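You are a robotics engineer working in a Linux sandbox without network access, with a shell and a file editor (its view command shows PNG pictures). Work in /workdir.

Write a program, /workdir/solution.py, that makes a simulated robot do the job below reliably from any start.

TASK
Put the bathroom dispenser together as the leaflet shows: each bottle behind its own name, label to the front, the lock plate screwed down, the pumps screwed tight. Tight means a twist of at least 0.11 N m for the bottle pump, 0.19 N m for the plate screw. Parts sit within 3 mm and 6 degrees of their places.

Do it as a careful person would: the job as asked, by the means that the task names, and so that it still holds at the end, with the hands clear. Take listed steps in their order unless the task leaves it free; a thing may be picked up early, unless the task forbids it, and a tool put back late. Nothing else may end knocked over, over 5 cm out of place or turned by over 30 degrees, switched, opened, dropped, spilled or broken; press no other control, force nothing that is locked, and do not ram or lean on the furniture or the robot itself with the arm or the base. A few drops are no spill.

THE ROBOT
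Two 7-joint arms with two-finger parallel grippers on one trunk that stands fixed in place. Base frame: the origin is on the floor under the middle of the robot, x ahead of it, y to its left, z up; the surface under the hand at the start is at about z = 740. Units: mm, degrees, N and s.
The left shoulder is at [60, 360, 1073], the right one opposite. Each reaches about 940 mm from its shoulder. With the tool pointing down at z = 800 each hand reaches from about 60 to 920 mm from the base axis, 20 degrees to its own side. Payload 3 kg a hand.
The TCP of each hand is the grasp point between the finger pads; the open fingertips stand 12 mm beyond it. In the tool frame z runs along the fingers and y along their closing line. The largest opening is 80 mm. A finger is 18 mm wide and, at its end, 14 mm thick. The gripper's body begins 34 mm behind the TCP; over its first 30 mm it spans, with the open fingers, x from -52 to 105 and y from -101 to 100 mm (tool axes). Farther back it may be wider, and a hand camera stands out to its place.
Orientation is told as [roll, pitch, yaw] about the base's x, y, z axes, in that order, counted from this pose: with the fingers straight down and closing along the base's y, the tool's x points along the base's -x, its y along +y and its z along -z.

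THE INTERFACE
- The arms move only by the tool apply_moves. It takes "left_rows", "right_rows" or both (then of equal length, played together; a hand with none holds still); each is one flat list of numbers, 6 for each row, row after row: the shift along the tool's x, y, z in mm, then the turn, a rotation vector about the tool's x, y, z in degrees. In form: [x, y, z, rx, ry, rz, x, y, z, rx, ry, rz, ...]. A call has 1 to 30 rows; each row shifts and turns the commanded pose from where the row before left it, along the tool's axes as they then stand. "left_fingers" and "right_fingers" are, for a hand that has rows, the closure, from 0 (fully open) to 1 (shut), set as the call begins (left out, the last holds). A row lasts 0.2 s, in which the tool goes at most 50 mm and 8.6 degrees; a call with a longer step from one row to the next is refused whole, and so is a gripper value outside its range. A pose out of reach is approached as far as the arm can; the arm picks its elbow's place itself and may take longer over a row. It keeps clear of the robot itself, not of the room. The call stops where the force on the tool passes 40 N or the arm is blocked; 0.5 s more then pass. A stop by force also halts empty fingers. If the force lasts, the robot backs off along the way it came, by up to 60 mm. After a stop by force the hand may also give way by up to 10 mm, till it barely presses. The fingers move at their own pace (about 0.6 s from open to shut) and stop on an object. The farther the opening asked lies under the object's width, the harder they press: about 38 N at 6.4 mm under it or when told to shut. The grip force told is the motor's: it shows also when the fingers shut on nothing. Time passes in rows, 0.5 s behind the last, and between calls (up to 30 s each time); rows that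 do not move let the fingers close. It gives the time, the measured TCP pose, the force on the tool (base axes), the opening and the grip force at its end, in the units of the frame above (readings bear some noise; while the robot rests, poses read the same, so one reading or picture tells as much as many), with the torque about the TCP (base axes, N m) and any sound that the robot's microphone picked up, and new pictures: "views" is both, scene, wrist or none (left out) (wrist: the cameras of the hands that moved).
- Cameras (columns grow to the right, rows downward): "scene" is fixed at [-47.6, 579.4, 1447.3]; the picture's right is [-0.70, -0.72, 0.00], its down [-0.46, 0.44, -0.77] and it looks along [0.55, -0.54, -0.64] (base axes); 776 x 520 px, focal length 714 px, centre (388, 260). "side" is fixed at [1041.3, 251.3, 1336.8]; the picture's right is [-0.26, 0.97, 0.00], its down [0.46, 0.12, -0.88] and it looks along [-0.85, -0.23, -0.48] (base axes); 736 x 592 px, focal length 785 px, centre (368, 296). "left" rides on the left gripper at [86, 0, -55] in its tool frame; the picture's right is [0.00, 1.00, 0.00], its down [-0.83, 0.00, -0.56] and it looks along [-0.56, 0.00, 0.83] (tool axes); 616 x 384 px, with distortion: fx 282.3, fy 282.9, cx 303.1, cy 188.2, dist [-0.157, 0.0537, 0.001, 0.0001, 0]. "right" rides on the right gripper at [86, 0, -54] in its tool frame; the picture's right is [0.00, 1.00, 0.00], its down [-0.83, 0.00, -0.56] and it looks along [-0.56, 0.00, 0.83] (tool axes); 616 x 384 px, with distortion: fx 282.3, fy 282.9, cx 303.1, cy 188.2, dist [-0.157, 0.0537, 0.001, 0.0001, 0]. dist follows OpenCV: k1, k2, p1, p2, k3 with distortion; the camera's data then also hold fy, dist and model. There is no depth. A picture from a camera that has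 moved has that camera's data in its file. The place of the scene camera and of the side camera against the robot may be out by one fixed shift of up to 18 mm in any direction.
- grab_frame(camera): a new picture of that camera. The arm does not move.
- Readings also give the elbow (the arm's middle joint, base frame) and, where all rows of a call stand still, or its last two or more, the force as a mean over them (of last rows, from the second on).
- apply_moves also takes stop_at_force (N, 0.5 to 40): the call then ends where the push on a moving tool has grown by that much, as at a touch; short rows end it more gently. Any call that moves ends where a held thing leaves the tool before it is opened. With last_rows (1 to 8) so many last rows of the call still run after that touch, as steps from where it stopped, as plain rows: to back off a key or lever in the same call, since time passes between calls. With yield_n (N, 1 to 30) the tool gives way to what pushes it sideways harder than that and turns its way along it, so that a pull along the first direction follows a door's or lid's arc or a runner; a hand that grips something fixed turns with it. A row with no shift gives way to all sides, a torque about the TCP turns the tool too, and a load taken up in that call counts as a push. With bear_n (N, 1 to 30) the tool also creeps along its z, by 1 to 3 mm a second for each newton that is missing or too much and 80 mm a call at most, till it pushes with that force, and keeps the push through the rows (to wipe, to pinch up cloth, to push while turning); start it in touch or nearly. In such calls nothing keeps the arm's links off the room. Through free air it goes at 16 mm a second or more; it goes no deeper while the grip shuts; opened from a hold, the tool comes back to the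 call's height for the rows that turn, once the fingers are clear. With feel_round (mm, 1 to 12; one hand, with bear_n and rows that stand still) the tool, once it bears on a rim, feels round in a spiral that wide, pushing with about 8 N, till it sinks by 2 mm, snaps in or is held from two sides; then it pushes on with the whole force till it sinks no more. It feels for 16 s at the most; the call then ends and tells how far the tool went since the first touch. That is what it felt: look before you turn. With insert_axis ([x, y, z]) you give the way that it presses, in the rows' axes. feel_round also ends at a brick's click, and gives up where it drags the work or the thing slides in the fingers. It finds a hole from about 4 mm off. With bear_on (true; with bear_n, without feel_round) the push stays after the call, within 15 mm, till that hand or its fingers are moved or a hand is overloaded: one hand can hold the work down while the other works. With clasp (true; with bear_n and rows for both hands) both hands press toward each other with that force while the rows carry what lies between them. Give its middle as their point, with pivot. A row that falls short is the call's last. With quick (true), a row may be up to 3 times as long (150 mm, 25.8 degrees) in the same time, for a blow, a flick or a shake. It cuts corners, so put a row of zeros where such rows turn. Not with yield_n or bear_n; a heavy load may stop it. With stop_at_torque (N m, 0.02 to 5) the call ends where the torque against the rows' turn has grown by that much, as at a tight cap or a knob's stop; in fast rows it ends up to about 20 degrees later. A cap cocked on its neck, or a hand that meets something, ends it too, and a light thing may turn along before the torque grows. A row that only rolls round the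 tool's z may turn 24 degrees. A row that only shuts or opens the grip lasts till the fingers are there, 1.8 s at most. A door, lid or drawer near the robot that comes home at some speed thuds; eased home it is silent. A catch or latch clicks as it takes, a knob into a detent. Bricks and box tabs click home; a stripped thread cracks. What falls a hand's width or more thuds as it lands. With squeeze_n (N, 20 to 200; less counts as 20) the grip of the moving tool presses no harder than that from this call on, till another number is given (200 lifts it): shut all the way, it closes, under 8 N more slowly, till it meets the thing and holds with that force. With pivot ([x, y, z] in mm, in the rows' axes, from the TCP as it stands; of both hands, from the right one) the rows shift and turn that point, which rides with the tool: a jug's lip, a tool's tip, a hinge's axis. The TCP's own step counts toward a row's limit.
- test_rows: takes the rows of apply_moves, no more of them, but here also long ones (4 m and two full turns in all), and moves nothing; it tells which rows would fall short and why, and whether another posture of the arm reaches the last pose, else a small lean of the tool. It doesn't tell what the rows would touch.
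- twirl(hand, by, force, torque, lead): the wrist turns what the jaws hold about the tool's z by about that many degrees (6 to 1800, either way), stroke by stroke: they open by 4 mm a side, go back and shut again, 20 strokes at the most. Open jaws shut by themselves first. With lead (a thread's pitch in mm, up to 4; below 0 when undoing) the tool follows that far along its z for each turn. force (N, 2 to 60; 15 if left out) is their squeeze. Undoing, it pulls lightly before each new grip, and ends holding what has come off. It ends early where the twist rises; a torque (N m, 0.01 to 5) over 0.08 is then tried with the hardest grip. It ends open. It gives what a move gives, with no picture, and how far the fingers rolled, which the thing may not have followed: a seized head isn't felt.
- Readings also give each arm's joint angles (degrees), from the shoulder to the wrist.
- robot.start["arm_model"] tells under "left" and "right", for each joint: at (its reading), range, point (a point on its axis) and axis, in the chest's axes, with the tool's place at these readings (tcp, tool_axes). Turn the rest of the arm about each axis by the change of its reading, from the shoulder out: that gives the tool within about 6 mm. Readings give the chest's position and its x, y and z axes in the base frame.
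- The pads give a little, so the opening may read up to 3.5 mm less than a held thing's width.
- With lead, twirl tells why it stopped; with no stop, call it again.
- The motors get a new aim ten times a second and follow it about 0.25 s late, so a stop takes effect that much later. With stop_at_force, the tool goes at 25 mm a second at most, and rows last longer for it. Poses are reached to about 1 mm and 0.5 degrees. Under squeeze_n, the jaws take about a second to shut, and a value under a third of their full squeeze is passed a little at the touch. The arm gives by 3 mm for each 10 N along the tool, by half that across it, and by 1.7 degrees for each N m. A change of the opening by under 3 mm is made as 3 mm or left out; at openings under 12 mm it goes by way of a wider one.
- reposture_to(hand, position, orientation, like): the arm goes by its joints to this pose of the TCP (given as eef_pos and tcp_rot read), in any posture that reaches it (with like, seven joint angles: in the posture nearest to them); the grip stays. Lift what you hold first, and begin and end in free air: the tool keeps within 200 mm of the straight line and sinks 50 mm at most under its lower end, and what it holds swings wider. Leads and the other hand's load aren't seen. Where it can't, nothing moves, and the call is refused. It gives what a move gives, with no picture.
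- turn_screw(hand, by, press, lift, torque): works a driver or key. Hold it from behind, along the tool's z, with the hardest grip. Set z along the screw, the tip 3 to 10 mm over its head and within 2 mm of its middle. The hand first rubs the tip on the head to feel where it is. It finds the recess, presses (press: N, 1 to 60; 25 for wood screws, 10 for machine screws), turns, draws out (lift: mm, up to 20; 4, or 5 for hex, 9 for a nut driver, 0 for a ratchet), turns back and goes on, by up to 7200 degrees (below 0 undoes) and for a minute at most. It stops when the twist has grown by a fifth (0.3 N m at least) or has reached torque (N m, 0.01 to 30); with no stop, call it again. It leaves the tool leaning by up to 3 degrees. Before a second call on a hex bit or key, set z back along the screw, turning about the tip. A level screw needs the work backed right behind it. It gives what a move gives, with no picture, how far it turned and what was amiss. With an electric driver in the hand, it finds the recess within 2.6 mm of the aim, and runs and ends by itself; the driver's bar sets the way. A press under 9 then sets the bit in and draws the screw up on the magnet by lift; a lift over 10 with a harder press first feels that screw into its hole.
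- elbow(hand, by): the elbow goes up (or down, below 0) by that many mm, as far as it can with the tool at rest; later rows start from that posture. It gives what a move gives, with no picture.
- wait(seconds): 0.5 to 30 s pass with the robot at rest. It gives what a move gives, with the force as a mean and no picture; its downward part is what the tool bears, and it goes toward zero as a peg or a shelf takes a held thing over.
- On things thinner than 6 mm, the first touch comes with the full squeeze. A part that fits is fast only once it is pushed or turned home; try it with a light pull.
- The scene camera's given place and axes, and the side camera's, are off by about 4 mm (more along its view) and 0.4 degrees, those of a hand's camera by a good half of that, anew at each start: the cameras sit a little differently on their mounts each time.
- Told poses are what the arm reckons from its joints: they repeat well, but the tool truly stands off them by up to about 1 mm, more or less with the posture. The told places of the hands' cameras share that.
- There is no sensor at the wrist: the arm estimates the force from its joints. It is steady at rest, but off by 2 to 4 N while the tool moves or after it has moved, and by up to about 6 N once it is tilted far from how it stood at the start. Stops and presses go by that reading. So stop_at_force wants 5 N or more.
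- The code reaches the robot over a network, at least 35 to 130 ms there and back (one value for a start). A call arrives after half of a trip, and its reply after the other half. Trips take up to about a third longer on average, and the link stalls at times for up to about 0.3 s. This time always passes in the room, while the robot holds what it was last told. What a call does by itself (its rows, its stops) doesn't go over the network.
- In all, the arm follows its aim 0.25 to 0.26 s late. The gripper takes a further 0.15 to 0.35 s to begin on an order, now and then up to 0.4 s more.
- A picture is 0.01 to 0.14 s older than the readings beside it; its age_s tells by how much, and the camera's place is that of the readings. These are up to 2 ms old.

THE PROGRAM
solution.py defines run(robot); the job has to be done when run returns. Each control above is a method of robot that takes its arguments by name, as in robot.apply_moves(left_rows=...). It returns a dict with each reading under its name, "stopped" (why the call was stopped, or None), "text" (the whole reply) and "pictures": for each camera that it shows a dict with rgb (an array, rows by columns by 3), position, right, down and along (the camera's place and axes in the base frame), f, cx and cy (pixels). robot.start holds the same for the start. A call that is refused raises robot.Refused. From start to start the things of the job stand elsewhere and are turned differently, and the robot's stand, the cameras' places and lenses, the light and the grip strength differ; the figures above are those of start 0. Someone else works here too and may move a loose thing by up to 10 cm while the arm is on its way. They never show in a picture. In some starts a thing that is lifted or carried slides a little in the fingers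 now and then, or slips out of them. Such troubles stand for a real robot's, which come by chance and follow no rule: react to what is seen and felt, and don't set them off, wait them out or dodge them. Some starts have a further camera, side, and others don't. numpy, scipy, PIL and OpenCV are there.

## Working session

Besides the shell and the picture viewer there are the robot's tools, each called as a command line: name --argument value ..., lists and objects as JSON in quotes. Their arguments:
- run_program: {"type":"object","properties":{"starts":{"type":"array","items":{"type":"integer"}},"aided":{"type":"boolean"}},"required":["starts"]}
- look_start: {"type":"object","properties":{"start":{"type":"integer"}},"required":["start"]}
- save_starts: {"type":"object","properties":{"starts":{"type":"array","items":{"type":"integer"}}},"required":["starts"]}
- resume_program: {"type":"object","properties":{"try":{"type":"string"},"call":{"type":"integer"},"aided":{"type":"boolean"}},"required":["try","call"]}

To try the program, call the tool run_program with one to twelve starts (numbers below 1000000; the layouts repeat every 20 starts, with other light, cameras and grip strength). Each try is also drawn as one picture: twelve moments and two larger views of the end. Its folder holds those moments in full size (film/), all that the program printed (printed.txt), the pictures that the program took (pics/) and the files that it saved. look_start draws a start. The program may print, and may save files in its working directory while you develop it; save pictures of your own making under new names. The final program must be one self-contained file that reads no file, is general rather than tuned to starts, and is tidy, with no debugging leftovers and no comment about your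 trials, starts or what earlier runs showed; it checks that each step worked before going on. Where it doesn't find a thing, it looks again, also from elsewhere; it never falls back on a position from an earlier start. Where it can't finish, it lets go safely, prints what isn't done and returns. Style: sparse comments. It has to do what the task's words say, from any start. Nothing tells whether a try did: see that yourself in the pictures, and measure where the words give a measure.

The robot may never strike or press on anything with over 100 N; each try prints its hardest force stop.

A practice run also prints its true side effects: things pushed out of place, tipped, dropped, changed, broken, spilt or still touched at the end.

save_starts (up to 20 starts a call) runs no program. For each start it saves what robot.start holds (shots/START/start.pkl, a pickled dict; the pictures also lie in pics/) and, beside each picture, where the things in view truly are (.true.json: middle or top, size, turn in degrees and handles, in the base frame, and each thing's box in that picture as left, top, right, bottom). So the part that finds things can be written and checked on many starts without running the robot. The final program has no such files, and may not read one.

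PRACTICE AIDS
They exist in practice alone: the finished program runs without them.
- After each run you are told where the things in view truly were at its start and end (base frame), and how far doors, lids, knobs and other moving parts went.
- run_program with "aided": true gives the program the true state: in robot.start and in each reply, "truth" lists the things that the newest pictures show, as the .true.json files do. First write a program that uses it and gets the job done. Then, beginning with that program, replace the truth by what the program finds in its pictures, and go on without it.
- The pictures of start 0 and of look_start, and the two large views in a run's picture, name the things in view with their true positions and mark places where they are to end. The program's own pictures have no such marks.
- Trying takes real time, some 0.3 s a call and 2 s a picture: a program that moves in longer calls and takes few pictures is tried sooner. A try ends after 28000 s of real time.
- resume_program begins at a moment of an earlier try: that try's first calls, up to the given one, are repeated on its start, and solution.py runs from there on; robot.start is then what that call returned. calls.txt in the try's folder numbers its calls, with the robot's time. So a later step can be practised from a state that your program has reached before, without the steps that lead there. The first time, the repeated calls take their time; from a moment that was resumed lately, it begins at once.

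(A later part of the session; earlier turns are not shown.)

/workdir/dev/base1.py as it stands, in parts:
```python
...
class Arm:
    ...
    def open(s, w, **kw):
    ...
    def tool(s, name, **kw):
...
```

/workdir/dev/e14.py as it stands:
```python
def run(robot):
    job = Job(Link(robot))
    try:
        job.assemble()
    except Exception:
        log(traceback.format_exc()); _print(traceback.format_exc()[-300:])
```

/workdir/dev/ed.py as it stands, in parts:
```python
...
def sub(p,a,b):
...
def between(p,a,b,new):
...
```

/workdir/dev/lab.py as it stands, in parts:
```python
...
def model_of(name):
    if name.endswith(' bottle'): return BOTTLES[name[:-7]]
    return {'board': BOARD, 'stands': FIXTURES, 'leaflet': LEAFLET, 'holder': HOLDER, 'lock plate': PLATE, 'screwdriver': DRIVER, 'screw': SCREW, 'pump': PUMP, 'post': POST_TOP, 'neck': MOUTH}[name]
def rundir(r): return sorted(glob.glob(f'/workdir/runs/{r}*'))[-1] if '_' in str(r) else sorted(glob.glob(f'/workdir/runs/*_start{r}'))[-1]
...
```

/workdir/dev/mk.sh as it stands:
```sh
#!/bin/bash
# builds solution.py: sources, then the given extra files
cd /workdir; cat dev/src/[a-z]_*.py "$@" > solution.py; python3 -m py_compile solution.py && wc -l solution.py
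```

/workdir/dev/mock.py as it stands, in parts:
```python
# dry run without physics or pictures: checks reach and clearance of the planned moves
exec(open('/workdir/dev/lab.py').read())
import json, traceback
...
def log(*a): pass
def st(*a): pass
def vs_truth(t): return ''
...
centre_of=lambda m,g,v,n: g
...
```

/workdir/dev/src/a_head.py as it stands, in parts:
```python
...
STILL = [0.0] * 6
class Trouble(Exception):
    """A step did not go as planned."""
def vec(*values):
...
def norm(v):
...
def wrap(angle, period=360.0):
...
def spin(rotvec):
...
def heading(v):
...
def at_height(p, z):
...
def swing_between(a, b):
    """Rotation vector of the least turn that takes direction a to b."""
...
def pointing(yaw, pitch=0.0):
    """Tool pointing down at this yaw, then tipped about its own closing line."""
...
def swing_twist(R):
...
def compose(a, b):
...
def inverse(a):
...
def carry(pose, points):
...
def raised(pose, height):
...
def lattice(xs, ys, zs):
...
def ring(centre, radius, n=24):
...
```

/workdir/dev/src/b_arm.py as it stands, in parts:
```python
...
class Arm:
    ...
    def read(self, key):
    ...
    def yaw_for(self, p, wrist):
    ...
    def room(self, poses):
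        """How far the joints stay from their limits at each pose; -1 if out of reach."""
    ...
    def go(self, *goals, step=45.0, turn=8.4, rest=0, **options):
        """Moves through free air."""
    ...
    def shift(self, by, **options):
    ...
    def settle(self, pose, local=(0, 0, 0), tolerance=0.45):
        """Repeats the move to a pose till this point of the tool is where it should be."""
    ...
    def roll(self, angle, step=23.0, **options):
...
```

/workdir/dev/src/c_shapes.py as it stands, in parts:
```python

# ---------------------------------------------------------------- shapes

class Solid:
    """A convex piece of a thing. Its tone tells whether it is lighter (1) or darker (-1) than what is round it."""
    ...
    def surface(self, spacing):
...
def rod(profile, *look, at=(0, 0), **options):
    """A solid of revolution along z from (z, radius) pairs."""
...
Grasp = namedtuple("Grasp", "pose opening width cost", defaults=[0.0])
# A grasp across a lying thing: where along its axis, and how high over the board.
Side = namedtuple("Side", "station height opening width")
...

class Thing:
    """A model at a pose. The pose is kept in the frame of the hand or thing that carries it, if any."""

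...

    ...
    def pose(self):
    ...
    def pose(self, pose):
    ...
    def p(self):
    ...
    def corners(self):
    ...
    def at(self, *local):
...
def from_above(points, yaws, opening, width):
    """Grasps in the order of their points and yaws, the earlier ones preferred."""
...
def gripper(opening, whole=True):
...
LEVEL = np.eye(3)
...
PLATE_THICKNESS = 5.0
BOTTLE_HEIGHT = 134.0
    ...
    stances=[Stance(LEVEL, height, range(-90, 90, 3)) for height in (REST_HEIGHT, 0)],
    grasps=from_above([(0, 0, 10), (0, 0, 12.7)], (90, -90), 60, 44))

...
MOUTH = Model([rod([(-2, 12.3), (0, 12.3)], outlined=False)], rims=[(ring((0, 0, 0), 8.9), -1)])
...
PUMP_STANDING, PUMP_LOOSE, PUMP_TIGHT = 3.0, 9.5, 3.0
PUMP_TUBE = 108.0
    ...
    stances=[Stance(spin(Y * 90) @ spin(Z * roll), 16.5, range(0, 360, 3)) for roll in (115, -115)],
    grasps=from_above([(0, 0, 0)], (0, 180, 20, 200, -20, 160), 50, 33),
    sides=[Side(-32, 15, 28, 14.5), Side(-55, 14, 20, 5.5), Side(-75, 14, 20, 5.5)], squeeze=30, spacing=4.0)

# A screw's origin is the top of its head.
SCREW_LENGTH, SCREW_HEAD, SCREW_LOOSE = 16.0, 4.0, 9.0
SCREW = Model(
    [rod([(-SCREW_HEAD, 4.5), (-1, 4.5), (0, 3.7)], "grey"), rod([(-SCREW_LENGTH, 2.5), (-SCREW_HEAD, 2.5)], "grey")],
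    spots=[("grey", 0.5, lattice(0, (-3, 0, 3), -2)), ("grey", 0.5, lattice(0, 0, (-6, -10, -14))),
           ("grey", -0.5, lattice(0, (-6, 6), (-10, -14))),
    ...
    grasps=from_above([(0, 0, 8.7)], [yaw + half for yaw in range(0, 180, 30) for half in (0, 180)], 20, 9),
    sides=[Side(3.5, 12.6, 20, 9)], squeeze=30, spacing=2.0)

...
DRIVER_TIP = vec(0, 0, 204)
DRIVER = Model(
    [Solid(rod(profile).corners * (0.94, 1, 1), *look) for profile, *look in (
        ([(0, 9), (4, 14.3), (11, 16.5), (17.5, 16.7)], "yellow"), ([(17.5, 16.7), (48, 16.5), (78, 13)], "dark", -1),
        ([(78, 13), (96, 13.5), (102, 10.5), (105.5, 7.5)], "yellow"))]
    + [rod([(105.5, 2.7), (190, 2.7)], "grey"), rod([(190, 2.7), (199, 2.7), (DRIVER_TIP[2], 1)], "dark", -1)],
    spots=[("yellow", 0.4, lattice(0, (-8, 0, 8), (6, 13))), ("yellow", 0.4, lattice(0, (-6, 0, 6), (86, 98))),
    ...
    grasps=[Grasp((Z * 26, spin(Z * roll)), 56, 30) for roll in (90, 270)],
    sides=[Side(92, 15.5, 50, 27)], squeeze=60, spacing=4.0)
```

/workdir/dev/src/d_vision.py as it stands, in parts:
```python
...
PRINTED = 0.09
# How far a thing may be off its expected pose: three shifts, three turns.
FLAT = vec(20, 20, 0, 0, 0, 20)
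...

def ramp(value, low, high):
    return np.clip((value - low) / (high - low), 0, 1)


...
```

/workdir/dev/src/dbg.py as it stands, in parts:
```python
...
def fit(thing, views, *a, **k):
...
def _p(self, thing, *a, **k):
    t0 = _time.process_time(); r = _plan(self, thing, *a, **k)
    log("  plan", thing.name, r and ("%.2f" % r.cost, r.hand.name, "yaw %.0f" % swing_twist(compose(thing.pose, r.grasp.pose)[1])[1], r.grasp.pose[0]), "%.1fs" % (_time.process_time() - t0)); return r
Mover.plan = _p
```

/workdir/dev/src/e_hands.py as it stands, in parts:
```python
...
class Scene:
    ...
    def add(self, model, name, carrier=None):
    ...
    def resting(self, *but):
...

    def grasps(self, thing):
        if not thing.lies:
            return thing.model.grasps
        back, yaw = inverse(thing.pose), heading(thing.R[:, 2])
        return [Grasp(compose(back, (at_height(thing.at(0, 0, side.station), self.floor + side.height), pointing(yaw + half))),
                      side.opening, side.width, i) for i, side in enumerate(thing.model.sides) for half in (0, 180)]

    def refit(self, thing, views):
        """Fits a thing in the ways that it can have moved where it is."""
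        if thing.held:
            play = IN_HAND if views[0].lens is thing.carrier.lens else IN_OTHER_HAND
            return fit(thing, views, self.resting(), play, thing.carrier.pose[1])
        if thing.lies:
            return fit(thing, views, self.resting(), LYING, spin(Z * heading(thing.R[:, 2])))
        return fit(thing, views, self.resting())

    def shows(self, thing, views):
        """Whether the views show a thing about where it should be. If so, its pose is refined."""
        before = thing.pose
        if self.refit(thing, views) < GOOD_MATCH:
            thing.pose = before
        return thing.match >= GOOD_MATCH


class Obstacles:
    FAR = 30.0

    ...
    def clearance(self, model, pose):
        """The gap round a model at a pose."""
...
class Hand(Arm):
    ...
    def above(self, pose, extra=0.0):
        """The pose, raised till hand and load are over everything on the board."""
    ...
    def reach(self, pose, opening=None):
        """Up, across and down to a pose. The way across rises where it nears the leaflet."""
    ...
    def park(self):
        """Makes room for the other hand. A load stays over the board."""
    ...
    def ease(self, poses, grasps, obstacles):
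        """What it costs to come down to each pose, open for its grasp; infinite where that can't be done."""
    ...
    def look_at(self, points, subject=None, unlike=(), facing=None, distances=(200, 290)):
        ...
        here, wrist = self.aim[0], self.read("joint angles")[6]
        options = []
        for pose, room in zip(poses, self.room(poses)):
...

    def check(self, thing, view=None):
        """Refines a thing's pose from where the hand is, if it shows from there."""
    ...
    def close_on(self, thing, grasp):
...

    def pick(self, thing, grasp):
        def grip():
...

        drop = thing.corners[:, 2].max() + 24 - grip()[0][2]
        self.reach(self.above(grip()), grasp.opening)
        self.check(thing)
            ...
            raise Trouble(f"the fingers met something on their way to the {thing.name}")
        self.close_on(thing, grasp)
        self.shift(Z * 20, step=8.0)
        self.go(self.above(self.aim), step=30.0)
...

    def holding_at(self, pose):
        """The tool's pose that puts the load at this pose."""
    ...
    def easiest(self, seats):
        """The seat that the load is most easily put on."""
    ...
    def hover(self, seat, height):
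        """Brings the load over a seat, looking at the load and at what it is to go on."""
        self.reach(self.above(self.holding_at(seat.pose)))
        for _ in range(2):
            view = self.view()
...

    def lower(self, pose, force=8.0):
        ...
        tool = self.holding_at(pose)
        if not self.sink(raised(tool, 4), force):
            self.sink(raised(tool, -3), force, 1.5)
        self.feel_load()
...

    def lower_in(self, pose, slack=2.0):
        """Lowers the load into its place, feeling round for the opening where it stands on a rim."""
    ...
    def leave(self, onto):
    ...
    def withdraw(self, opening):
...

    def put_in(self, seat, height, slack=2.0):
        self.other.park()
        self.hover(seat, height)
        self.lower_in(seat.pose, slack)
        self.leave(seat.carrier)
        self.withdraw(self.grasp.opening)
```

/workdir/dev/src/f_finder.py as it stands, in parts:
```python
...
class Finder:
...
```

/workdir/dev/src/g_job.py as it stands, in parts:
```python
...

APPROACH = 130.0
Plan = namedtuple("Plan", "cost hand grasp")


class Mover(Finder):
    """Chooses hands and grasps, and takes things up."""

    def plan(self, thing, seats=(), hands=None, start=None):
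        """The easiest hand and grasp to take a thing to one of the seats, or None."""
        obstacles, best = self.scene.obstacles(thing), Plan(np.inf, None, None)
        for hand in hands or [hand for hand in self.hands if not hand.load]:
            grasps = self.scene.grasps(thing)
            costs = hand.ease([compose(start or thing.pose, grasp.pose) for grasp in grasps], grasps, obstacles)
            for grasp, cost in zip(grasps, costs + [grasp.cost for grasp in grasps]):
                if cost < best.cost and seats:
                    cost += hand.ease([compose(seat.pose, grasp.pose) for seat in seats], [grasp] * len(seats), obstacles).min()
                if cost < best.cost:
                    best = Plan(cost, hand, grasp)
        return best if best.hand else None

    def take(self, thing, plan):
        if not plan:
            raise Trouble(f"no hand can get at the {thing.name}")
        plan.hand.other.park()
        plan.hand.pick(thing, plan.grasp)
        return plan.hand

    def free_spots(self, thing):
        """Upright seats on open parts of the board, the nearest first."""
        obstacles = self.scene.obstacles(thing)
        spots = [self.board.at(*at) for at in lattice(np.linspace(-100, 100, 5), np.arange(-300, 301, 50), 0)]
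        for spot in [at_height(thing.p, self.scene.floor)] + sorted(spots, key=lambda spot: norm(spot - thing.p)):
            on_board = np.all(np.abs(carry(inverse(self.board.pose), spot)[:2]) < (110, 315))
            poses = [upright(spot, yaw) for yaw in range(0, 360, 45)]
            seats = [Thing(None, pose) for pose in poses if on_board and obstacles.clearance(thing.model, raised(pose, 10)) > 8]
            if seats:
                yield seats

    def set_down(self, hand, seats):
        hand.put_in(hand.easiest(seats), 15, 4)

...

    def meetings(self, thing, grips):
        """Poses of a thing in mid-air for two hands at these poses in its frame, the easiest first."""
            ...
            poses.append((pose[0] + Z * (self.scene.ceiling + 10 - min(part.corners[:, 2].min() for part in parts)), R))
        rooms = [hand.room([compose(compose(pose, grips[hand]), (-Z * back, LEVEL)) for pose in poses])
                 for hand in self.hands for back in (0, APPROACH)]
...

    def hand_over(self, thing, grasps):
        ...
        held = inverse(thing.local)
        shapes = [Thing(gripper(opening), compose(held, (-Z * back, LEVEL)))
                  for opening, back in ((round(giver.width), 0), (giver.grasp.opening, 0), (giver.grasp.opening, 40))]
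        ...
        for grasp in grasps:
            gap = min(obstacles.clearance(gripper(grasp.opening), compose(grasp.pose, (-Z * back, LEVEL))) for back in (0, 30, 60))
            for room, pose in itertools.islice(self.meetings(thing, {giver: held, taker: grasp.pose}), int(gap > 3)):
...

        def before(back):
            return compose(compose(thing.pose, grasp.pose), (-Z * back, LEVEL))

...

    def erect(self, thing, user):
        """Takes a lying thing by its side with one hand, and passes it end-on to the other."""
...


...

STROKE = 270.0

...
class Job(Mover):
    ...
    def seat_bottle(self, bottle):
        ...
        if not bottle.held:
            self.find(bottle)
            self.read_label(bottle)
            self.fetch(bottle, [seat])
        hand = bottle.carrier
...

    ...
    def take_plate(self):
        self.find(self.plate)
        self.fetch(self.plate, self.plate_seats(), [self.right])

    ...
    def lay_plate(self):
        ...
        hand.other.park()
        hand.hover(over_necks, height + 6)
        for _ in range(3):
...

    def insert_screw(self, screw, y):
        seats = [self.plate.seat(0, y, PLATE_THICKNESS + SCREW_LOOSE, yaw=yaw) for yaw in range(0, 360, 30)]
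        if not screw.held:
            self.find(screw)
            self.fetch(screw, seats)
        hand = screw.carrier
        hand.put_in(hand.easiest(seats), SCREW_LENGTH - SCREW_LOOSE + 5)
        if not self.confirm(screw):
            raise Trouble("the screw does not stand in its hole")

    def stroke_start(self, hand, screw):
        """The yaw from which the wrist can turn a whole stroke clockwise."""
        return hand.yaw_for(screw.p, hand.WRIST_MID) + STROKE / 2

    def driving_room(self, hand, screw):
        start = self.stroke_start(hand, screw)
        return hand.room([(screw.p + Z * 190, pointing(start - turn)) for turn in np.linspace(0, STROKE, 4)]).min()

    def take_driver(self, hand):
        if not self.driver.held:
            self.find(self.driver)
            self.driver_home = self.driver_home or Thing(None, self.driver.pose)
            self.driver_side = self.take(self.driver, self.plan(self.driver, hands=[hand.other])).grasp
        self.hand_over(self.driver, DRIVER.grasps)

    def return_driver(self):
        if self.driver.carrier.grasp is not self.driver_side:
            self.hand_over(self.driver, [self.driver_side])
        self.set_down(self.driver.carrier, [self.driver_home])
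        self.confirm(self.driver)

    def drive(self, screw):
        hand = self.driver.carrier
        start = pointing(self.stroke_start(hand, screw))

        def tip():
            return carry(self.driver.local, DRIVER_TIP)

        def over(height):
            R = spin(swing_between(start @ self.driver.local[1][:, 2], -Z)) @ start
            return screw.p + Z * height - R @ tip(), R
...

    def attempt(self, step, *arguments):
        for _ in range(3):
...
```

```bash
cd /workdir; cp /tmp/pumps.pkl dev/pumps.pkl; cp -r dev/src dev/src_v3; cat > /tmp/e.py <<'E'
exec(open('/workdir/dev/ed.py').read())
# shapes
between('c_shapes.py','# A grasp across a lying','class Thing:','''# A grasp across a lying thing: where along its axis, how high over the board, and how the hand may lean along it.
Side = namedtuple("Side", "station height opening width leans", defaults=[(0,)])
# How far a thing may be off its expected pose: three shifts, three turns.
FLAT = vec(20, 20, 0, 0, 0, 20)
LYING = vec(20, 20, 1, 0, 2, 20)
FIRM = vec(0.7, 0.2, 0.3, 0.1, 0.3, 0.3)
SLID = vec(3, 0.2, 3, 0.2, 4, 0.3)
IN_OTHER_HAND = vec(4, 3, 4, 0.5, 4, 0.5)


class Model:
    """Solids, rims (closed lines with the tone inside them) and spots (colour, weight, points)."""

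    def __init__(self, solids, rims=(), spots=(), stances=(), grasps=(), sides=(), squeeze=40, spacing=6.0,
                 lying=LYING, in_hand=(SLID,)):
        self.solids, self.rims, self.spots, self.stances = solids, rims, spots, stances
        self.grasps, self.sides, self.squeeze, self.spacing = grasps, sides, squeeze, spacing
        self.lying, self.in_hand = lying, in_hand
        self.corners = np.vstack([solid.corners for solid in solids])

    @cached_property
    def cloud(self):
        return np.vstack([solid.surface(self.spacing) for solid in self.solids])


''')
between('d_vision.py','# How far a thing may be off','\n\ndef ramp','')
sub('c_shapes.py','grasps=from_above([(0, 0, 10), (0, 0, 12.7)], (90, -90), 60, 44))','grasps=from_above([(0, 0, 10), (0, 0, 12.7)], (90, -90), 60, 44), in_hand=(FIRM, SLID))\nHOLE = Model([rod([(-1, 5), (0, 5)], outlined=False)], rims=[(ring((0, 0, 0), 2.9, 16), -1)])')
sub('c_shapes.py','''    grasps=from_above([(0, 0, 0)], (0, 180, 20, 200, -20, 160), 50, 33),
    sides=[Side(-32, 15, 28, 14.5), Side(-55, 14, 20, 5.5), Side(-75, 14, 20, 5.5)], squeeze=30, spacing=4.0)''','''    grasps=from_above([(0, 0, 0)], (0, 180, 20, 200, -20, 160), 50, 33)
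    + [Grasp((0 * Z, spin(Y * lean) @ pointing(yaw)), 50, 33, -lean / 8) for lean in (-15, -25) for yaw in (0, 180)],
    sides=[Side(-32, 15, 28, 14.5), Side(-55, 14, 20, 5.5), Side(-75, 14, 20, 5.5)],
    squeeze=30, spacing=4.0, lying=LYING + vec(0, 0, 0, 10, 0, 0))''')
sub('c_shapes.py','''    [rod([(-SCREW_HEAD, 4.5), (-1, 4.5), (0, 3.7)], "grey"), rod([(-SCREW_LENGTH, 2.5), (-SCREW_HEAD, 2.5)], "grey")],
''','''    [rod([(-SCREW_HEAD, 4.5), (-0.6, 4.5), (0, 4)], "grey"),
     rod([(-SCREW_LENGTH, 1.6), (1 - SCREW_LENGTH, 2.3), (-SCREW_HEAD, 2.3)], "grey")],
    rims=[(ring((0, 0, 0), 2.75, 12), -1)],
''')
sub('c_shapes.py','sides=[Side(3.5, 12.6, 20, 9)], squeeze=30, spacing=2.0)','sides=[Side(3.5, 12.6, 20, 9)], squeeze=30, spacing=2.0, in_hand=(vec(2, 0.2, 0.3, 0, 0, 0), SLID))')
sub('c_shapes.py','sides=[Side(92, 15.5, 50, 27)], squeeze=60','sides=[Side(92, 15.5, 50, 27, (0, 20, -20))], squeeze=60')
# scene
between('e_hands.py','    def grasps(self, thing):','    def shows(','''    def grasps(self, thing):
        if not thing.lies:
            return thing.model.grasps
        back, along = inverse(thing.pose), spin(Z * heading(thing.R[:, 2]))
        return [Grasp(compose(back, (at_height(thing.at(0, 0, side.station), self.floor + side.height),
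                                     along @ spin(Y * lean) @ pointing(half))), side.opening, side.width, i + abs(lean) / 20)
                for i, side in enumerate(thing.model.sides) for lean in side.leans for half in (0, 180)]

    def refit(self, thing, views):
        """Fits a thing in the ways that it can have moved where it is, with no more play than it needs."""
        plays, frame = [FLAT], LEVEL
        if thing.held:
            plays = thing.model.in_hand if views[0].lens is thing.carrier.lens else [IN_OTHER_HAND]
            frame = thing.carrier.pose[1]
        elif thing.lies:
            plays, frame = [thing.model.lying], spin(Z * heading(thing.R[:, 2]))
        start, best = thing.pose, None
        for play in plays:
            thing.pose = start
            match = fit(thing, views, self.resting(), play, frame)
            if best is None or match > best[0] + 0.1:
                best = match, thing.pose
        thing.match, thing.pose = best
        return thing.match

''')
between('e_hands.py','    def pick(self, thing, grasp):','        drop =','''    def pick(self, thing, choice):
        def grasp():
            return self.scene.grasps(thing)[choice]

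        def grip():
            return compose(thing.pose, grasp().pose)

''')
sub('e_hands.py','self.reach(self.above(grip()), grasp.opening)','self.reach(self.above(grip()), grasp().opening)')
sub('e_hands.py','''        self.close_on(thing, grasp)
        self.shift(Z * 20''','''        self.close_on(thing, grasp())
        self.shift(Z * 20''')
sub('e_hands.py','''        if not self.sink(raised(tool, 4), force):
''','''        if self.aim[0][2] < tool[0][2] + 5 or not self.sink(raised(tool, 4), force):
''')
between('e_hands.py','    def put_in(self',None,'''    def put_in(self, seat, height, slack=2.0):
        self.hover(seat, height)
        self.lower_in(seat.pose, slack)
        self.leave(seat.carrier)
        self.withdraw(self.grasp.opening)
''')
sub('e_hands.py','''        self.reach(self.above(self.holding_at(seat.pose)))
        for _ in range(2):''','''        self.other.park()
        self.reach(self.above(self.holding_at(seat.pose)))
        for _ in range(2):''')
between('g_job.py','APPROACH = 130.0','    def meetings(','''APPROACH = 130.0
Plan = namedtuple("Plan", "cost hand choice")


def backed(pose, distance):
    return compose(pose, (-Z * distance, LEVEL))


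def room_between(given, taken):
    """The gap between two hands while a thing passes from one grasp to the other."""
    shapes = [Thing(gripper(round(opening)), backed(given.pose, back))
              for opening, back in ((given.width, 0), (given.opening, 0), (given.opening, 40))]
    obstacles = Obstacles(shapes, -np.inf)
    return min(obstacles.clearance(gripper(taken.opening), backed(taken.pose, back)) for back in (0, 30, 60))


class Mover(Finder):
    """Chooses hands and grasps, and takes things up. A purpose tells what it costs to go on with a hand and a grasp."""

    def to_seats(self, thing, seats, only=None):
        obstacles = self.scene.obstacles(thing)

        def purpose(hand, grasp):
            if only not in (None, hand):
                return np.inf
            return hand.ease([compose(seat.pose, grasp.pose) for seat in seats], [grasp] * len(seats), obstacles).min()

        return purpose

    def to_hand(self, thing, user=None):
        def purpose(hand, grasp):
            gap = max(room_between(grasp, end) for end in thing.model.grasps if end.cost < 1) if hand is not user else 0
            return 3 * ramp(-gap, -12, -4) if gap > 4 else np.inf

        return purpose

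    def plan(self, thing, purpose, start=None):
        """The easiest hand and grasp for a purpose, or None."""
        obstacles, grasps, best = self.scene.obstacles(thing), self.scene.grasps(thing), Plan(np.inf, None, None)
        for hand in self.hands:
            if not hand.load:
                costs = hand.ease([compose(start or thing.pose, grasp.pose) for grasp in grasps], grasps, obstacles)
                costs += [grasp.cost for grasp in grasps]
                for choice in np.argsort(costs):
                    if costs[choice] < best.cost:
                        best = min(best, Plan(costs[choice] + purpose(hand, grasps[choice]), hand, choice), key=lambda plan: plan.cost)
        return best if best.hand else None

    def take(self, thing, plan):
        if not plan:
            raise Trouble(f"no hand can get at the {thing.name}")
        plan.hand.other.park()
        plan.hand.pick(thing, plan.choice)
        return plan.hand

    def free_spots(self, thing):
        """Groups of seats on open parts of the board where a thing can rest as it does now, the nearest first."""
        obstacles = self.scene.obstacles(thing)
        height = thing.p[2] if thing.lies else self.scene.floor - thing.model.corners[:, 2].min()
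        spots = [self.board.at(*at) for at in lattice(np.linspace(-90, 90, 4), np.arange(-270, 271, 60), 0)]
        for spot in [thing.p] + sorted(spots, key=lambda spot: norm(spot - thing.p)):
            seats = [Thing(thing.model, (at_height(spot, height), spin(Z * yaw) @ thing.R)) for yaw in range(0, 360, 45)]
            seats = [seat for seat in seats if np.all(np.abs(carry(inverse(self.board.pose), seat.corners)[:, :2]) < (135, 335))
                     and obstacles.clearance(thing.model, raised(seat.pose, 10)) > 8]
            if seats:
                yield seats

    def set_down(self, hand, seats):
        hand.put_in(hand.easiest(seats), 15, 4)

    def fetch(self, thing, purpose):
        """Takes a thing up for a purpose, first moving it to a better place if need be."""
        self.find(thing)
        plan = self.plan(thing, purpose)
        if not plan and self.plan(thing, lambda hand, grasp: 0):
            for stops in self.free_spots(thing):
                stops = [stop for stop in stops if self.plan(thing, purpose, stop.pose)]
                first = stops and self.plan(thing, self.to_seats(thing, stops))
                if first:
                    self.set_down(self.take(thing, first), stops)
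                    self.find(thing)
                    plan = self.plan(thing, purpose)
                    break
        return self.take(thing, plan)

''')
sub('g_job.py','hand.room([compose(compose(pose, grips[hand]), (-Z * back, LEVEL)) for pose in poses])','hand.room([backed(compose(pose, grips[hand]), back) for pose in poses])')
between('g_job.py','        shapes = [Thing(gripper(opening), compose(held','        options = []','')
sub('g_job.py','gap = min(obstacles.clearance(gripper(grasp.opening), compose(grasp.pose, (-Z * back, LEVEL))) for back in (0, 30, 60))','gap = room_between(giver.grasp._replace(pose=held), grasp)')
sub('g_job.py','return compose(compose(thing.pose, grasp.pose), (-Z * back, LEVEL))','return backed(compose(thing.pose, grasp.pose), back)')
between('g_job.py','    def erect(self','\n\n# ------','')
sub('g_job.py','''            self.find(bottle)
            self.read_label(bottle)
            self.fetch(bottle, [seat])''','''            self.find(bottle)
            self.read_label(bottle)
            self.fetch(bottle, self.to_seats(bottle, [seat]))''')
sub('g_job.py','''        self.find(self.plate)
        self.fetch(self.plate, self.plate_seats(), [self.right])''','''        self.fetch(self.plate, self.to_seats(self.plate, self.plate_seats(), self.right))''')
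sub('g_job.py','''        hand.other.park()
        hand.hover(over_necks''','''        hand.hover(over_necks''')
between('g_job.py','    def insert_screw(','    def attempt(','''    def insert_screw(self, screw, y):
        seats = [self.plate.seat(0, y, PLATE_THICKNESS + SCREW_LOOSE, yaw=yaw) for yaw in range(0, 360, 30)]
        hand = screw.carrier if screw.held else self.fetch(screw, self.to_seats(screw, seats))
        seat, height = hand.easiest(seats), SCREW_LENGTH - SCREW_LOOSE + 5
        hand.hover(seat, height)
        for _ in range(3):
            view = hand.view()
            hand.check(screw, view)
            guess = self.plate.at(0, y, PLATE_THICKNESS)
            error = centre_of(HOLE, guess, view, "screw hole") - guess
            self.plate.pose = self.plate.p + error, self.plate.R
            hand.settle(raised(hand.holding_at(seat.pose), height), screw.local[0], 0.3)
            if norm(error) < 1:
                break
        hand.lower_in(seat.pose, 1.3)
        hand.leave(self.plate)
        hand.withdraw(hand.grasp.opening)
        if not self.confirm(screw):
            raise Trouble("the screw does not stand in its hole")

    def stroke_start(self, hand, screw):
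        """The yaw from which the wrist can turn a whole stroke clockwise."""
        return hand.yaw_for(screw.p, hand.WRIST_MID) + STROKE / 2

    def driving_room(self, hand, screw):
        start = self.stroke_start(hand, screw)
        return hand.room([(screw.p + Z * 190, pointing(start - turn)) for turn in np.linspace(0, STROKE, 4)]).min()

    def take_driver(self, hand):
        if not self.driver.held:
            self.find(self.driver)
            self.driver_home = self.driver_home or Thing(None, self.driver.pose)
            self.driver_side = self.fetch(self.driver, self.to_hand(self.driver, hand)).grasp
        self.hand_over(self.driver, DRIVER.grasps)

    def return_driver(self):
        if self.driver.carrier.grasp is not self.driver_side:
            self.hand_over(self.driver, [self.driver_side])
        self.set_down(self.driver.carrier, [self.driver_home])
        self.confirm(self.driver)

    def drive(self, screw):
        hand = self.driver.carrier
        start = pointing(self.stroke_start(hand, screw))

        def tip():
            return carry(self.driver.local, DRIVER_TIP)

        def over(height):
            R = spin(swing_between(start @ self.driver.local[1][:, 2], -Z)) @ start
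            return screw.p + Z * height - R @ tip(), R

        hand.other.park()
        hand.reach(over(14))
        for stroke in range(20):
            view = hand.view()
            hand.check(self.driver, view)
            hand.check(self.plate, view)
            hand.settle(over(3), tip())
            hand.play([STILL] * 4, bear_n=10)
            log("   down", self.driver.at(*DRIVER_TIP) - screw.p, tip()); st(hand)
            rows = [[0, 0, 0, *self.driver.local[1][:, 2] * STROKE / 22]] * 22
            stopped = hand.play(rows, pivot=tip(), bear_n=10, stop_at_torque=0.45)
            log("   turned", self.driver.at(*DRIVER_TIP) - screw.p, self.driver.at(*DRIVER_TIP)[2], vs_truth(screw)); st(hand)
            if stopped:
                hand.play([STILL] * 3, bear_n=10); st(hand, "static")
            screw.pose = at_height(screw.p, self.driver.at(*DRIVER_TIP)[2] + 2), screw.R
            hand.play([[0, 0, -11, 0, 0, 0], STILL, STILL]); st(hand, "lifted")
            if stopped:
                self.tight.add(screw)
                break
            hand.roll(-STROKE)
        hand.go(hand.above(hand.aim))

    def mount_pump(self, pump, bottle):
        seat = bottle.seat(0, 0, BOTTLE_HEIGHT + PUMP_LOOSE)
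        hand = pump.carrier if pump.held else self.fetch(pump, self.to_seats(pump, [seat]))
        hand.hover(seat, PUMP_TUBE - PUMP_LOOSE + 10)
        hand.lower_in(seat.pose, 2.5)
        hand.leave(bottle)
        start = self.holder.yaw + 180 * (hand is self.right)
        for stroke in range(4):
            back = wrap(start - swing_twist(hand.aim[1])[1] - 90) + 90
            if back > 45:
                hand.grip(66)
                hand.roll(-back)
                hand.settle((at_height(pump.p, hand.pose[0][2]), pointing(start)))
                hand.grip(0, 30)
            hand.play([STILL] * 2, bear_n=4); st(hand, "begin")
            hand.roll(180 + 25 * (stroke == 3), bear_n=4)
            hand.play([STILL] * 3, bear_n=4); st(hand, "stroke")
        pump.pose = at_height(pump.p, bottle.p[2] + BOTTLE_HEIGHT + PUMP_TIGHT), self.holder.R
        hand.grip(66); hand.play([STILL] * 3); st(hand, "open")
        hand.withdraw(66)
        self.confirm(pump)

''')
sub('g_job.py','STROKE = 270.0','STROKE = 185.0')
sub('dbg.py','''"yaw %.0f" % swing_twist(compose(thing.pose, r.grasp.pose)[1])[1], r.grasp.pose[0])''','''r.choice, "yaw %.0f" % swing_twist(compose(thing.pose, self.scene.grasps(thing)[r.choice].pose)[1])[1])''')
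s=open('/workdir/dev/lab.py').read().replace("'neck': MOUTH}","'neck': MOUTH, 'screw hole': HOLE}"); open('/workdir/dev/lab.py','w').write(s)
E
python3 /tmp/e.py && dev/mk.sh dev/src/dbg.py dev/e14.py && (python3 dev/mock.py 5 2 & python3 dev/mock.py 6 3; wait)
```

```text
1777 solution.py
L5 (478, 0) 26s lotion:l0.3 shampo:l1.2 lock p:r0.0 shower:l0.0 screw:r2.0 screw:l1.8 screwd:r2.5 pump:r0.4 pump:r0.2 pump:r1.4
     insert_screw: right load hits stands -0; insert_screw: left load hits stands -0; hand_over: hands near 19; mount_pump: right load hits stands -6; mount_pump: right hand hits screw -0
L6 (478, 50) 26s lotion:l0.1 shampo:l1.0 lock p:r0.4 shower:l0.0 screw:l1.9 screw:l2.2 screwd:l3.0 pump:r0.0 pump:r0.2 pump:r1.6
     insert_screw: left load hits stands -0; hand_over: hands near 10; mount_pump: right load hits stands -6; mount_pump: right hand hits screw -0
Trying again: the right hand can't put the screwdriver in its place.
Trying again: the right hand can't put the screwdriver in its place.
Trying again: the right hand can't put the screwdriver in its place.
   EXC gave up
L2 (378, -100) 18s lotion:r0.4 shampo:r0.7 lock p:r0.0 shower:l1.6 screw:r1.6 screw:l1.8 screwd:l4.6 screwd:r2.9
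     seat_bottle: right reach -1; insert_screw: right load hits stands -0; insert_screw: left load hits stands -0; hand_over: hands near 19
Trying again: no hand can get at the pump.
Trying again: no hand can get at the pump.
Trying again: no hand can get at the pump.
   EXC gave up
L3 (378, -50) 19s lotion:r0.6 shampo:r0.9 lock p:r0.0 shower:l0.2 screw:r1.8 screw:r2.3 screwd:r3.8 pump:l1.4
     seat_bottle: right reach 1; insert_screw: right load hits stands -0; take_driver: right reach 0; hand_over: hands near 19; return_driver: right reach 0; mount_pump: left load hits stands -6; mount_pump: left hand hits screw -0
```

```bash
cd /workdir; dev/mk.sh dev/src/dbg.py dev/e14.py; grep -n "def to_hand\|def fetch\|STROKE =" dev/src/g_job.py
```

```text
1777 solution.py
34:    def to_hand(self, thing, user=None):
75:    def fetch(self, thing, purpose):
142:STROKE = 185.0
```

run_program --starts '[25,26]' --aided true

```text
start 25: the program ran to its end; ended at 398 s after 228 calls; force stops 0; side effects: bathset plate is still touched; picture: runs/025_start25/film.png
truly, at the start (base frame, mm): shampoo dispenser bottle middle [386.0, 278.0, 817.0], turned -65.0 degrees; shower gel dispenser bottle middle [548.0, 290.0, 817.0], turned -90.0 degrees; lotion dispenser bottle middle [468.0, 205.0, 817.0], turned -90.0 degrees; lock plate middle [458.0, 0.0, 764.0], turned -90.0 degrees; bottle pump middle [401.0, -205.0, 823.0], turned -90.0 degrees; bottle pump middle [441.0, -295.0, 823.0], turned -90.0 degrees; bottle pump middle [531.0, -225.0, 823.0], turned -90.0 degrees; plate screw middle [378.0, 145.0, 762.0], turned -90.0 degrees; plate screw middle [378.0, 85.0, 762.0], turned -90.0 degrees; dispenser leaflet middle [738.0, 17.0, 873.0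], turned -91.0 degrees; dispenser holder middle [563.0, 0.0, 811.0], turned -90.0 degrees; dispenser job board middle [478.0, 0.0, 800.0], turned -90.0 degrees; cross screwdriver middle [378.0, -60.0, 765.0], turned -90.0 degrees
truly, at the end (base frame, mm): shampoo dispenser bottle middle [563.0, 70.0, 829.0], turned -90.0 degrees; shower gel dispenser bottle middle [563.0, 0.0, 829.0], turned -90.0 degrees; lotion dispenser bottle middle [563.0, -70.0, 829.0], turned -90.0 degrees; lock plate middle [566.0, 0.0, 922.0], turned -90.0 degrees; bottle pump middle [401.0, -205.0, 823.0], turned -90.0 degrees; bottle pump middle [441.0, -295.0, 823.0], turned -90.0 degrees; bottle pump middle [531.0, -225.0, 823.0], turned -90.0 degrees; plate screw middle [378.0, 145.0, 762.0], turned -90.0 degrees; plate screw middle [378.0, 85.0, 762.0], turned -90.0 degrees; dispenser holder middle [563.0, 0.0, 811.0], turned -90.0 degrees; dispenser leaflet middle [738.0, 17.0, 873.0], turned -91.0 degrees; dispenser job board middle [478.0, 0.0, 800.0], turned -90.0 degrees; cross screwdriver middle [378.0, -60.0, 765.0], turned -90.0 degrees
Trying again: the lock plate stays 9 mm above its place.
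Trying again: the lock plate stays 5 mm above its place.
Trying again: the lock plate stays 5 mm above its place.
ll last):
  File "solution.py", line 1775, in run
    job.assemble()
    ~~~~~~~~~~~~^^
  File "solution.py", line 1678, in assemble
    self.attempt(self.lay_plate)
    ~~~~~~~~~~~~^^^^^^^^^^^^^^^^
  File "solution.py", line 1662, in attempt
    raise Trouble("gave up")
<run_path>.Trouble: gave up

start 26: the program ran to its end; ended at 978 s after 619 calls; force stops 0; side effects: bathset driver is still touched; picture: runs/025_start26/film.png
truly, at the start (base frame, mm): shampoo dispenser bottle middle [403.0, 350.0, 817.0], turned -90.0 degrees; shower gel dispenser bottle middle [548.0, 340.0, 817.0], turned -90.0 degrees; lotion dispenser bottle middle [468.0, 255.0, 817.0], turned -90.0 degrees; lock plate middle [458.0, 50.0, 764.0], turned -90.0 degrees; bottle pump middle [401.0, -155.0, 823.0], turned -90.0 degrees; bottle pump middle [441.0, -245.0, 823.0], turned -90.0 degrees; bottle pump middle [531.0, -175.0, 823.0], turned -90.0 degrees; plate screw middle [378.0, 195.0, 762.0], turned -90.0 degrees; plate screw middle [378.0, 135.0, 762.0], turned -90.0 degrees; dispenser leaflet middle [732.0, 8.0, 873.0], turned -90.0 degrees; dispenser holder middle [563.0, 50.0, 811.0], turned -90.0 degrees; dispenser job board middle [478.0, 50.0, 800.0], turned -90.0 degrees
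truly, at the end (base frame, mm): shampoo dispenser bottle middle [564.0, 121.0, 829.0], turned -88.0 degrees; shower gel dispenser bottle middle [566.0, 51.0, 829.0], turned -89.0 degrees; lotion dispenser bottle middle [568.0, -19.0, 829.0], turned -89.0 degrees; lock plate middle [567.0, 50.0, 875.0], turned -89.0 degrees; bottle pump middle [401.0, -155.0, 823.0], turned -90.0 degrees; bottle pump middle [441.0, -245.0, 823.0], turned -90.0 degrees; bottle pump middle [531.0, -175.0, 823.0], turned -90.0 degrees; plate screw middle [569.0, -71.0, 875.0], turned -27.0 degrees; plate screw middle [563.0, 173.0, 876.0], turned 172.0 degrees; cross screwdriver middle [562.0, 166.0, 983.0], turned -36.0 degrees; dispenser holder middle [566.0, 51.0, 811.0], turned -89.0 degrees; dispenser leaflet middle [732.0, 8.0, 873.0], turned -90.0 degrees; dispenser job board middle [478.0, 50.0, 800.0], turned -90.0 degrees
Trying again: the right arm was stopped: out of reach.
~~~~^^
  File "solution.py", line 1669, in recover
    hand.go(hand.above(hand.aim), step=15.0)
    ~~~~~~~^^^^^^^^^^^^^^^^^^^^^^^^^^^^^^^^^
  File "solution.py", line 230, in go
    raise Trouble(f"the {self.name} arm was stopped: {why}")
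<run_path>.Trouble: the right arm was stopped: out of reach
```

```bash
cd /workdir; awk '/# lay_plate/{f=1} f' runs/025_start25/log.txt | cut -c1-190 | head -60
```

```text
 250 # lay_plate call 149
 250 # find holder call 149
 252  view 48 left [501.1  -3.4 931.3] [0.0, -14.0, -0.2] q [ 15  13  25 129 -28  32  62] elb [ 189  289 1365]
 252   fit holder     m0.77 v48 [561.7   0.6 749.6] yaw 0.0 tilt 0.0 d [-0.6 -0.5  0. ] 0.0  | err  -1.3   0.6   1.6 tyaw 0 tilt 0
 254  view 49 left [ 535.5  -14.9 1009.7] [0.0, -13.8, 29.9] q [ 19  12  23 114 -23  52  85] elb [ 183  283 1366]
 254   fit holder     m0.76 v49 [562.5  -0.  749.6] yaw 0.2 tilt 0.0 d [ 0.8 -0.7  0. ] 0.1  | err  -0.5  -0.0   1.6 tyaw 0 tilt 0
 254   fit post       m0.69 v49 [561.9 122.1 871.6] yaw 0.0 tilt 0.0 d [-0.3  0.1  0. ] 0.0  
 254   fit post       m0.67 v49 [ 562.6 -121.9  871.6] yaw 0.0 tilt 0.0 d [-0.2  0.1  0. ] 0.0  
 254   fit neck       m1.00 v49 [561.5  69.2 895.6] yaw 0.0 tilt 0.0 d [-0.5 -0.9  0. ] 0.0  
 254   fit neck       m0.91 v49 [561.5  -0.  895.6] yaw 0.0 tilt 0.0 d [-0.7 -0.1  0. ] 0.0  
 254   fit neck       m0.96 v49 [561.9 -69.6 895.6] yaw 0.0 tilt 0.0 d [-0.6  0.3  0. ] 0.0  
 254   necks [ -0.5  69.1 146. ] [ -0.8  -0.1 146. ] [ -0.6 -69.7 146. ]
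 254 # hover   call 153
 263  view 50 right [562.1   0.1 929.4] [0.0, 0.0, 90.0] q [  1  26  38 111 -21  50 -41] elb [ 259 -307 1326]
 263   fit lock plate m0.84 v50 [562.1  -0.5 919.5] yaw 0.1 tilt 0.1 d [ 0.  -0.3  0.5] 0.2 HELD | err   0.1   0.5   1.0 tyaw 0 tilt 0
 263   fit lock plate m0.86 v50 [562.1  -0.7 919.7] yaw 0.1 tilt 0.0 d [ 0.  -0.4  0.7] 0.1 HELD | err   0.1   0.3   1.2 tyaw 0 tilt 0
 266   settle -> None r [562.5   0.2 910.8] [0.0, 0.0, 90.1] F [1.1, -1.1, -1.9] Tz 0.15 w 43.7
 267  view 51 right [562.5   0.2 910.9] [0.0, 0.0, 90.1] q [  2  28  36 111 -22  48 -40] elb [ 267 -305 1320]
 267   fit lock plate m0.86 v51 [562.4  -0.  900.7] yaw -0.1 tilt 0.4 d [-0.1  0.4 -0.4] 0.4 HELD | err   0.4   1.0   0.2 tyaw 0 tilt 0
 267   fit lock plate m0.83 v51 [562.4   0.5 900.2] yaw -0.1 tilt 0.6 d [-0.1  0.9 -0.8] 0.6 HELD | err   0.4   1.4  -0.3 tyaw 0 tilt 0
 269   settle -> None r [561.6   0.1 911.8] [0.1, 0.6, 90.4] F [-0.8, 0.2, -0.6] Tz 0.14 w 43.7
 270  view 52 right [561.6   0.1 911.9] [0.1, 0.6, 90.4] q [  2  28  36 111 -23  48 -40] elb [ 266 -304 1320]
 270   fit lock plate m0.82 v52 [561.4   0.  901.4] yaw 0.3 tilt 0.1 d [-0.   0.3 -0.2] 0.2 HELD | err   0.4   1.0  -0.1 tyaw 0 tilt 1
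 270   fit lock plate m0.82 v52 [561.4   0.2 901.3] yaw 0.3 tilt 0.1 d [-0.   0.4 -0.4] 0.3 HELD | err   0.4   1.2  -0.2 tyaw 0 tilt 1
 270   fit neck       m0.90 v52 [563.4 -69.6 895.6] yaw 0.0 tilt 0.0 d [ 1.4 -0.   0. ] 0.0  
 273   settle -> None r [563.6   0.4 912.1] [0.1, 0.6, 90.4] F [0.0, -0.9, -2.3] Tz 0.07 w 43.7
 274    >> stopped in row 3 (right hand): the force on the tool changed by as much as was asked; the commanded pose now lies on the row's lin
 274   sink -> True r [563.2  -0.6 906.4] [-0.1, 0.4, 90.5] F [-1.1, 0.4, -1.9] Tz 0.12 w 43.7
 274   lower -> 10.3 r [563.2  -0.6 906.4] [-0.1, 0.4, 90.5] F [-1.1, 0.4, -1.9] Tz 0.12 w 43.7
 291    >> the right tool went since the first touch: [0.2, 2.0, 0.0]
 292    >> stopped in row 2 (right hand): the force on the tool changed by as much as was asked; the commanded pose now lies on the row's lin
 292   sink -> True r [564.2   2.2 904.8] [-0.3, 0.0, 90.4] F [-0.2, -1.2, -1.0] Tz 0.05 w 43.7
 292   lower -> 8.7 r [564.2   2.2 904.8] [-0.3, 0.0, 90.4] F [-0.2, -1.2, -1.0] Tz 0.05 w 43.7
 292 PRINT Trying again: the lock plate stays 9 mm above its place.
 294 # lay_plate call 174
 294 # find holder call 174
 301  view 53 left [503.8  -4.2 930.7] [0.2, -13.9, -0.1] q [ 21  13  19 128 -26  31  60] elb [ 186  282 1364]
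 301   fit holder     m0.82 v53 [561.9   0.8 749.6] yaw 0.1 tilt 0.0 d [-1.8  0.7  0. ] 0.1  | err  -1.1   0.8   1.6 tyaw 0 tilt 0
 303  view 54 left [ 537.2  -15.1 1008.9] [-0.2, -14.0, 30.1] q [ 25  12  17 114 -22  51  85] elb [ 180  278 1365]
 303   fit holder     m0.74 v54 [562.6  -0.1 749.6] yaw 0.2 tilt 0.0 d [ 0.7 -0.9  0. ] 0.0  | err  -0.4  -0.1   1.6 tyaw 0 tilt 0
 303   fit post       m0.69 v54 [562.1 121.8 871.6] yaw 0.0 tilt 0.0 d [-0.2 -0.1  0. ] 0.0  
 303   fit post       m0.67 v54 [ 562.6 -121.7  871.6] yaw 0.0 tilt 0.0 d [-0.3  0.4  0. ] 0.0  
 303   fit neck       m1.00 v54 [561.9  69.3 895.6] yaw 0.0 tilt 0.0 d [-0.3 -0.8  0. ] 0.0  
 303   fit neck       m0.96 v54 [561.8  -0.6 895.6] yaw 0.0 tilt 0.0 d [-0.5 -0.7  0. ] 0.0  
 303   fit neck       m1.00 v54 [561.9 -70.1 895.6] yaw 0.0 tilt 0.0 d [-0.6 -0.1  0. ] 0.0  
 303   necks [ -0.3  69.2 146. ] [ -0.5  -0.7 146. ] [ -0.6 -70.1 146. ]
 303 # hover   call 179
 310  view 55 right [562.1  -0.4 929.7] [-0.1, 0.3, 89.8] q [  1  26  38 111 -21  50 -40] elb [ 259 -307 1327]
 310   fit lock plate m0.77 v55 [562.1  -1.  920.3] yaw -0.1 tilt 1.6 d [ 0.1 -0.6  1.1] 1.4 HELD | err   0.1   0.9   0.8 tyaw 0 tilt 2
 310   fit lock plate m0.84 v55 [562.1  -1.1 920.7] yaw -0.1 tilt 2.0 d [ 0.1 -0.6  1.5] 1.8 HELD | err   0.1   0.8   1.2 tyaw 0 tilt 2
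 314   settle -> None r [561.9   0.2 911.1] [0.3, 1.8, 90.2] F [0.0, -0.7, -2.3] Tz 0.13 w 43.7
 314  view 56 right [562.    0.2 910.9] [0.1, 1.8, 90.1] q [  2  29  36 110 -24  50 -39] elb [ 268 -302 1318]
 314   fit lock plate m0.93 v56 [562.   -1.3 902.1] yaw 0.1 tilt 0.3 d [ 0.  -0.6  0.6] 0.2 HELD | err  -0.0  -0.3   0.6 tyaw 0 tilt 1
 314   fit lock plate m0.95 v56 [562.   -1.3 902.3] yaw 0.1 tilt 0.3 d [ 0.  -0.7  0.7] 0.2 HELD | err  -0.0  -0.3   0.8 tyaw 0 tilt 1
 315   settle -> None r [561.6   0.8 910.1] [-0.1, 2.3, 90.1] F [-0.3, -0.2, -2.2] Tz 0.14 w 43.7
 316  view 57 right [561.6   0.8 910.1] [-0.1, 2.3, 90.1] q [  3  29  36 110 -24  50 -38] elb [ 268 -301 1318]
 316   fit lock plate m0.91 v57 [561.5  -0.6 901.2] yaw -0.0 tilt 0.2 d [-0.1  0.1 -0.1] 0.3 HELD | err   0.5   0.4   0.7 tyaw 0 tilt 0
 316   fit lock plate m0.90 v57 [561.5  -0.5 901.2] yaw -0.1 tilt 0.2 d [-0.1  0.2 -0.2] 0.4 HELD | err   0.5   0.5   0.7 tyaw 0 tilt 0
 316   fit neck       m0.79 v57 [563.6 -70.3 895.6] yaw 0.0 tilt 0.0 d [ 1.7 -0.2  0. ] 0.0  
 317   settle -> None r [563.4   0.6 910.1] [0.0, 2.3, 90.1] F [-0.2, 0.4, -1.0] Tz 0.12 w 43.7
```

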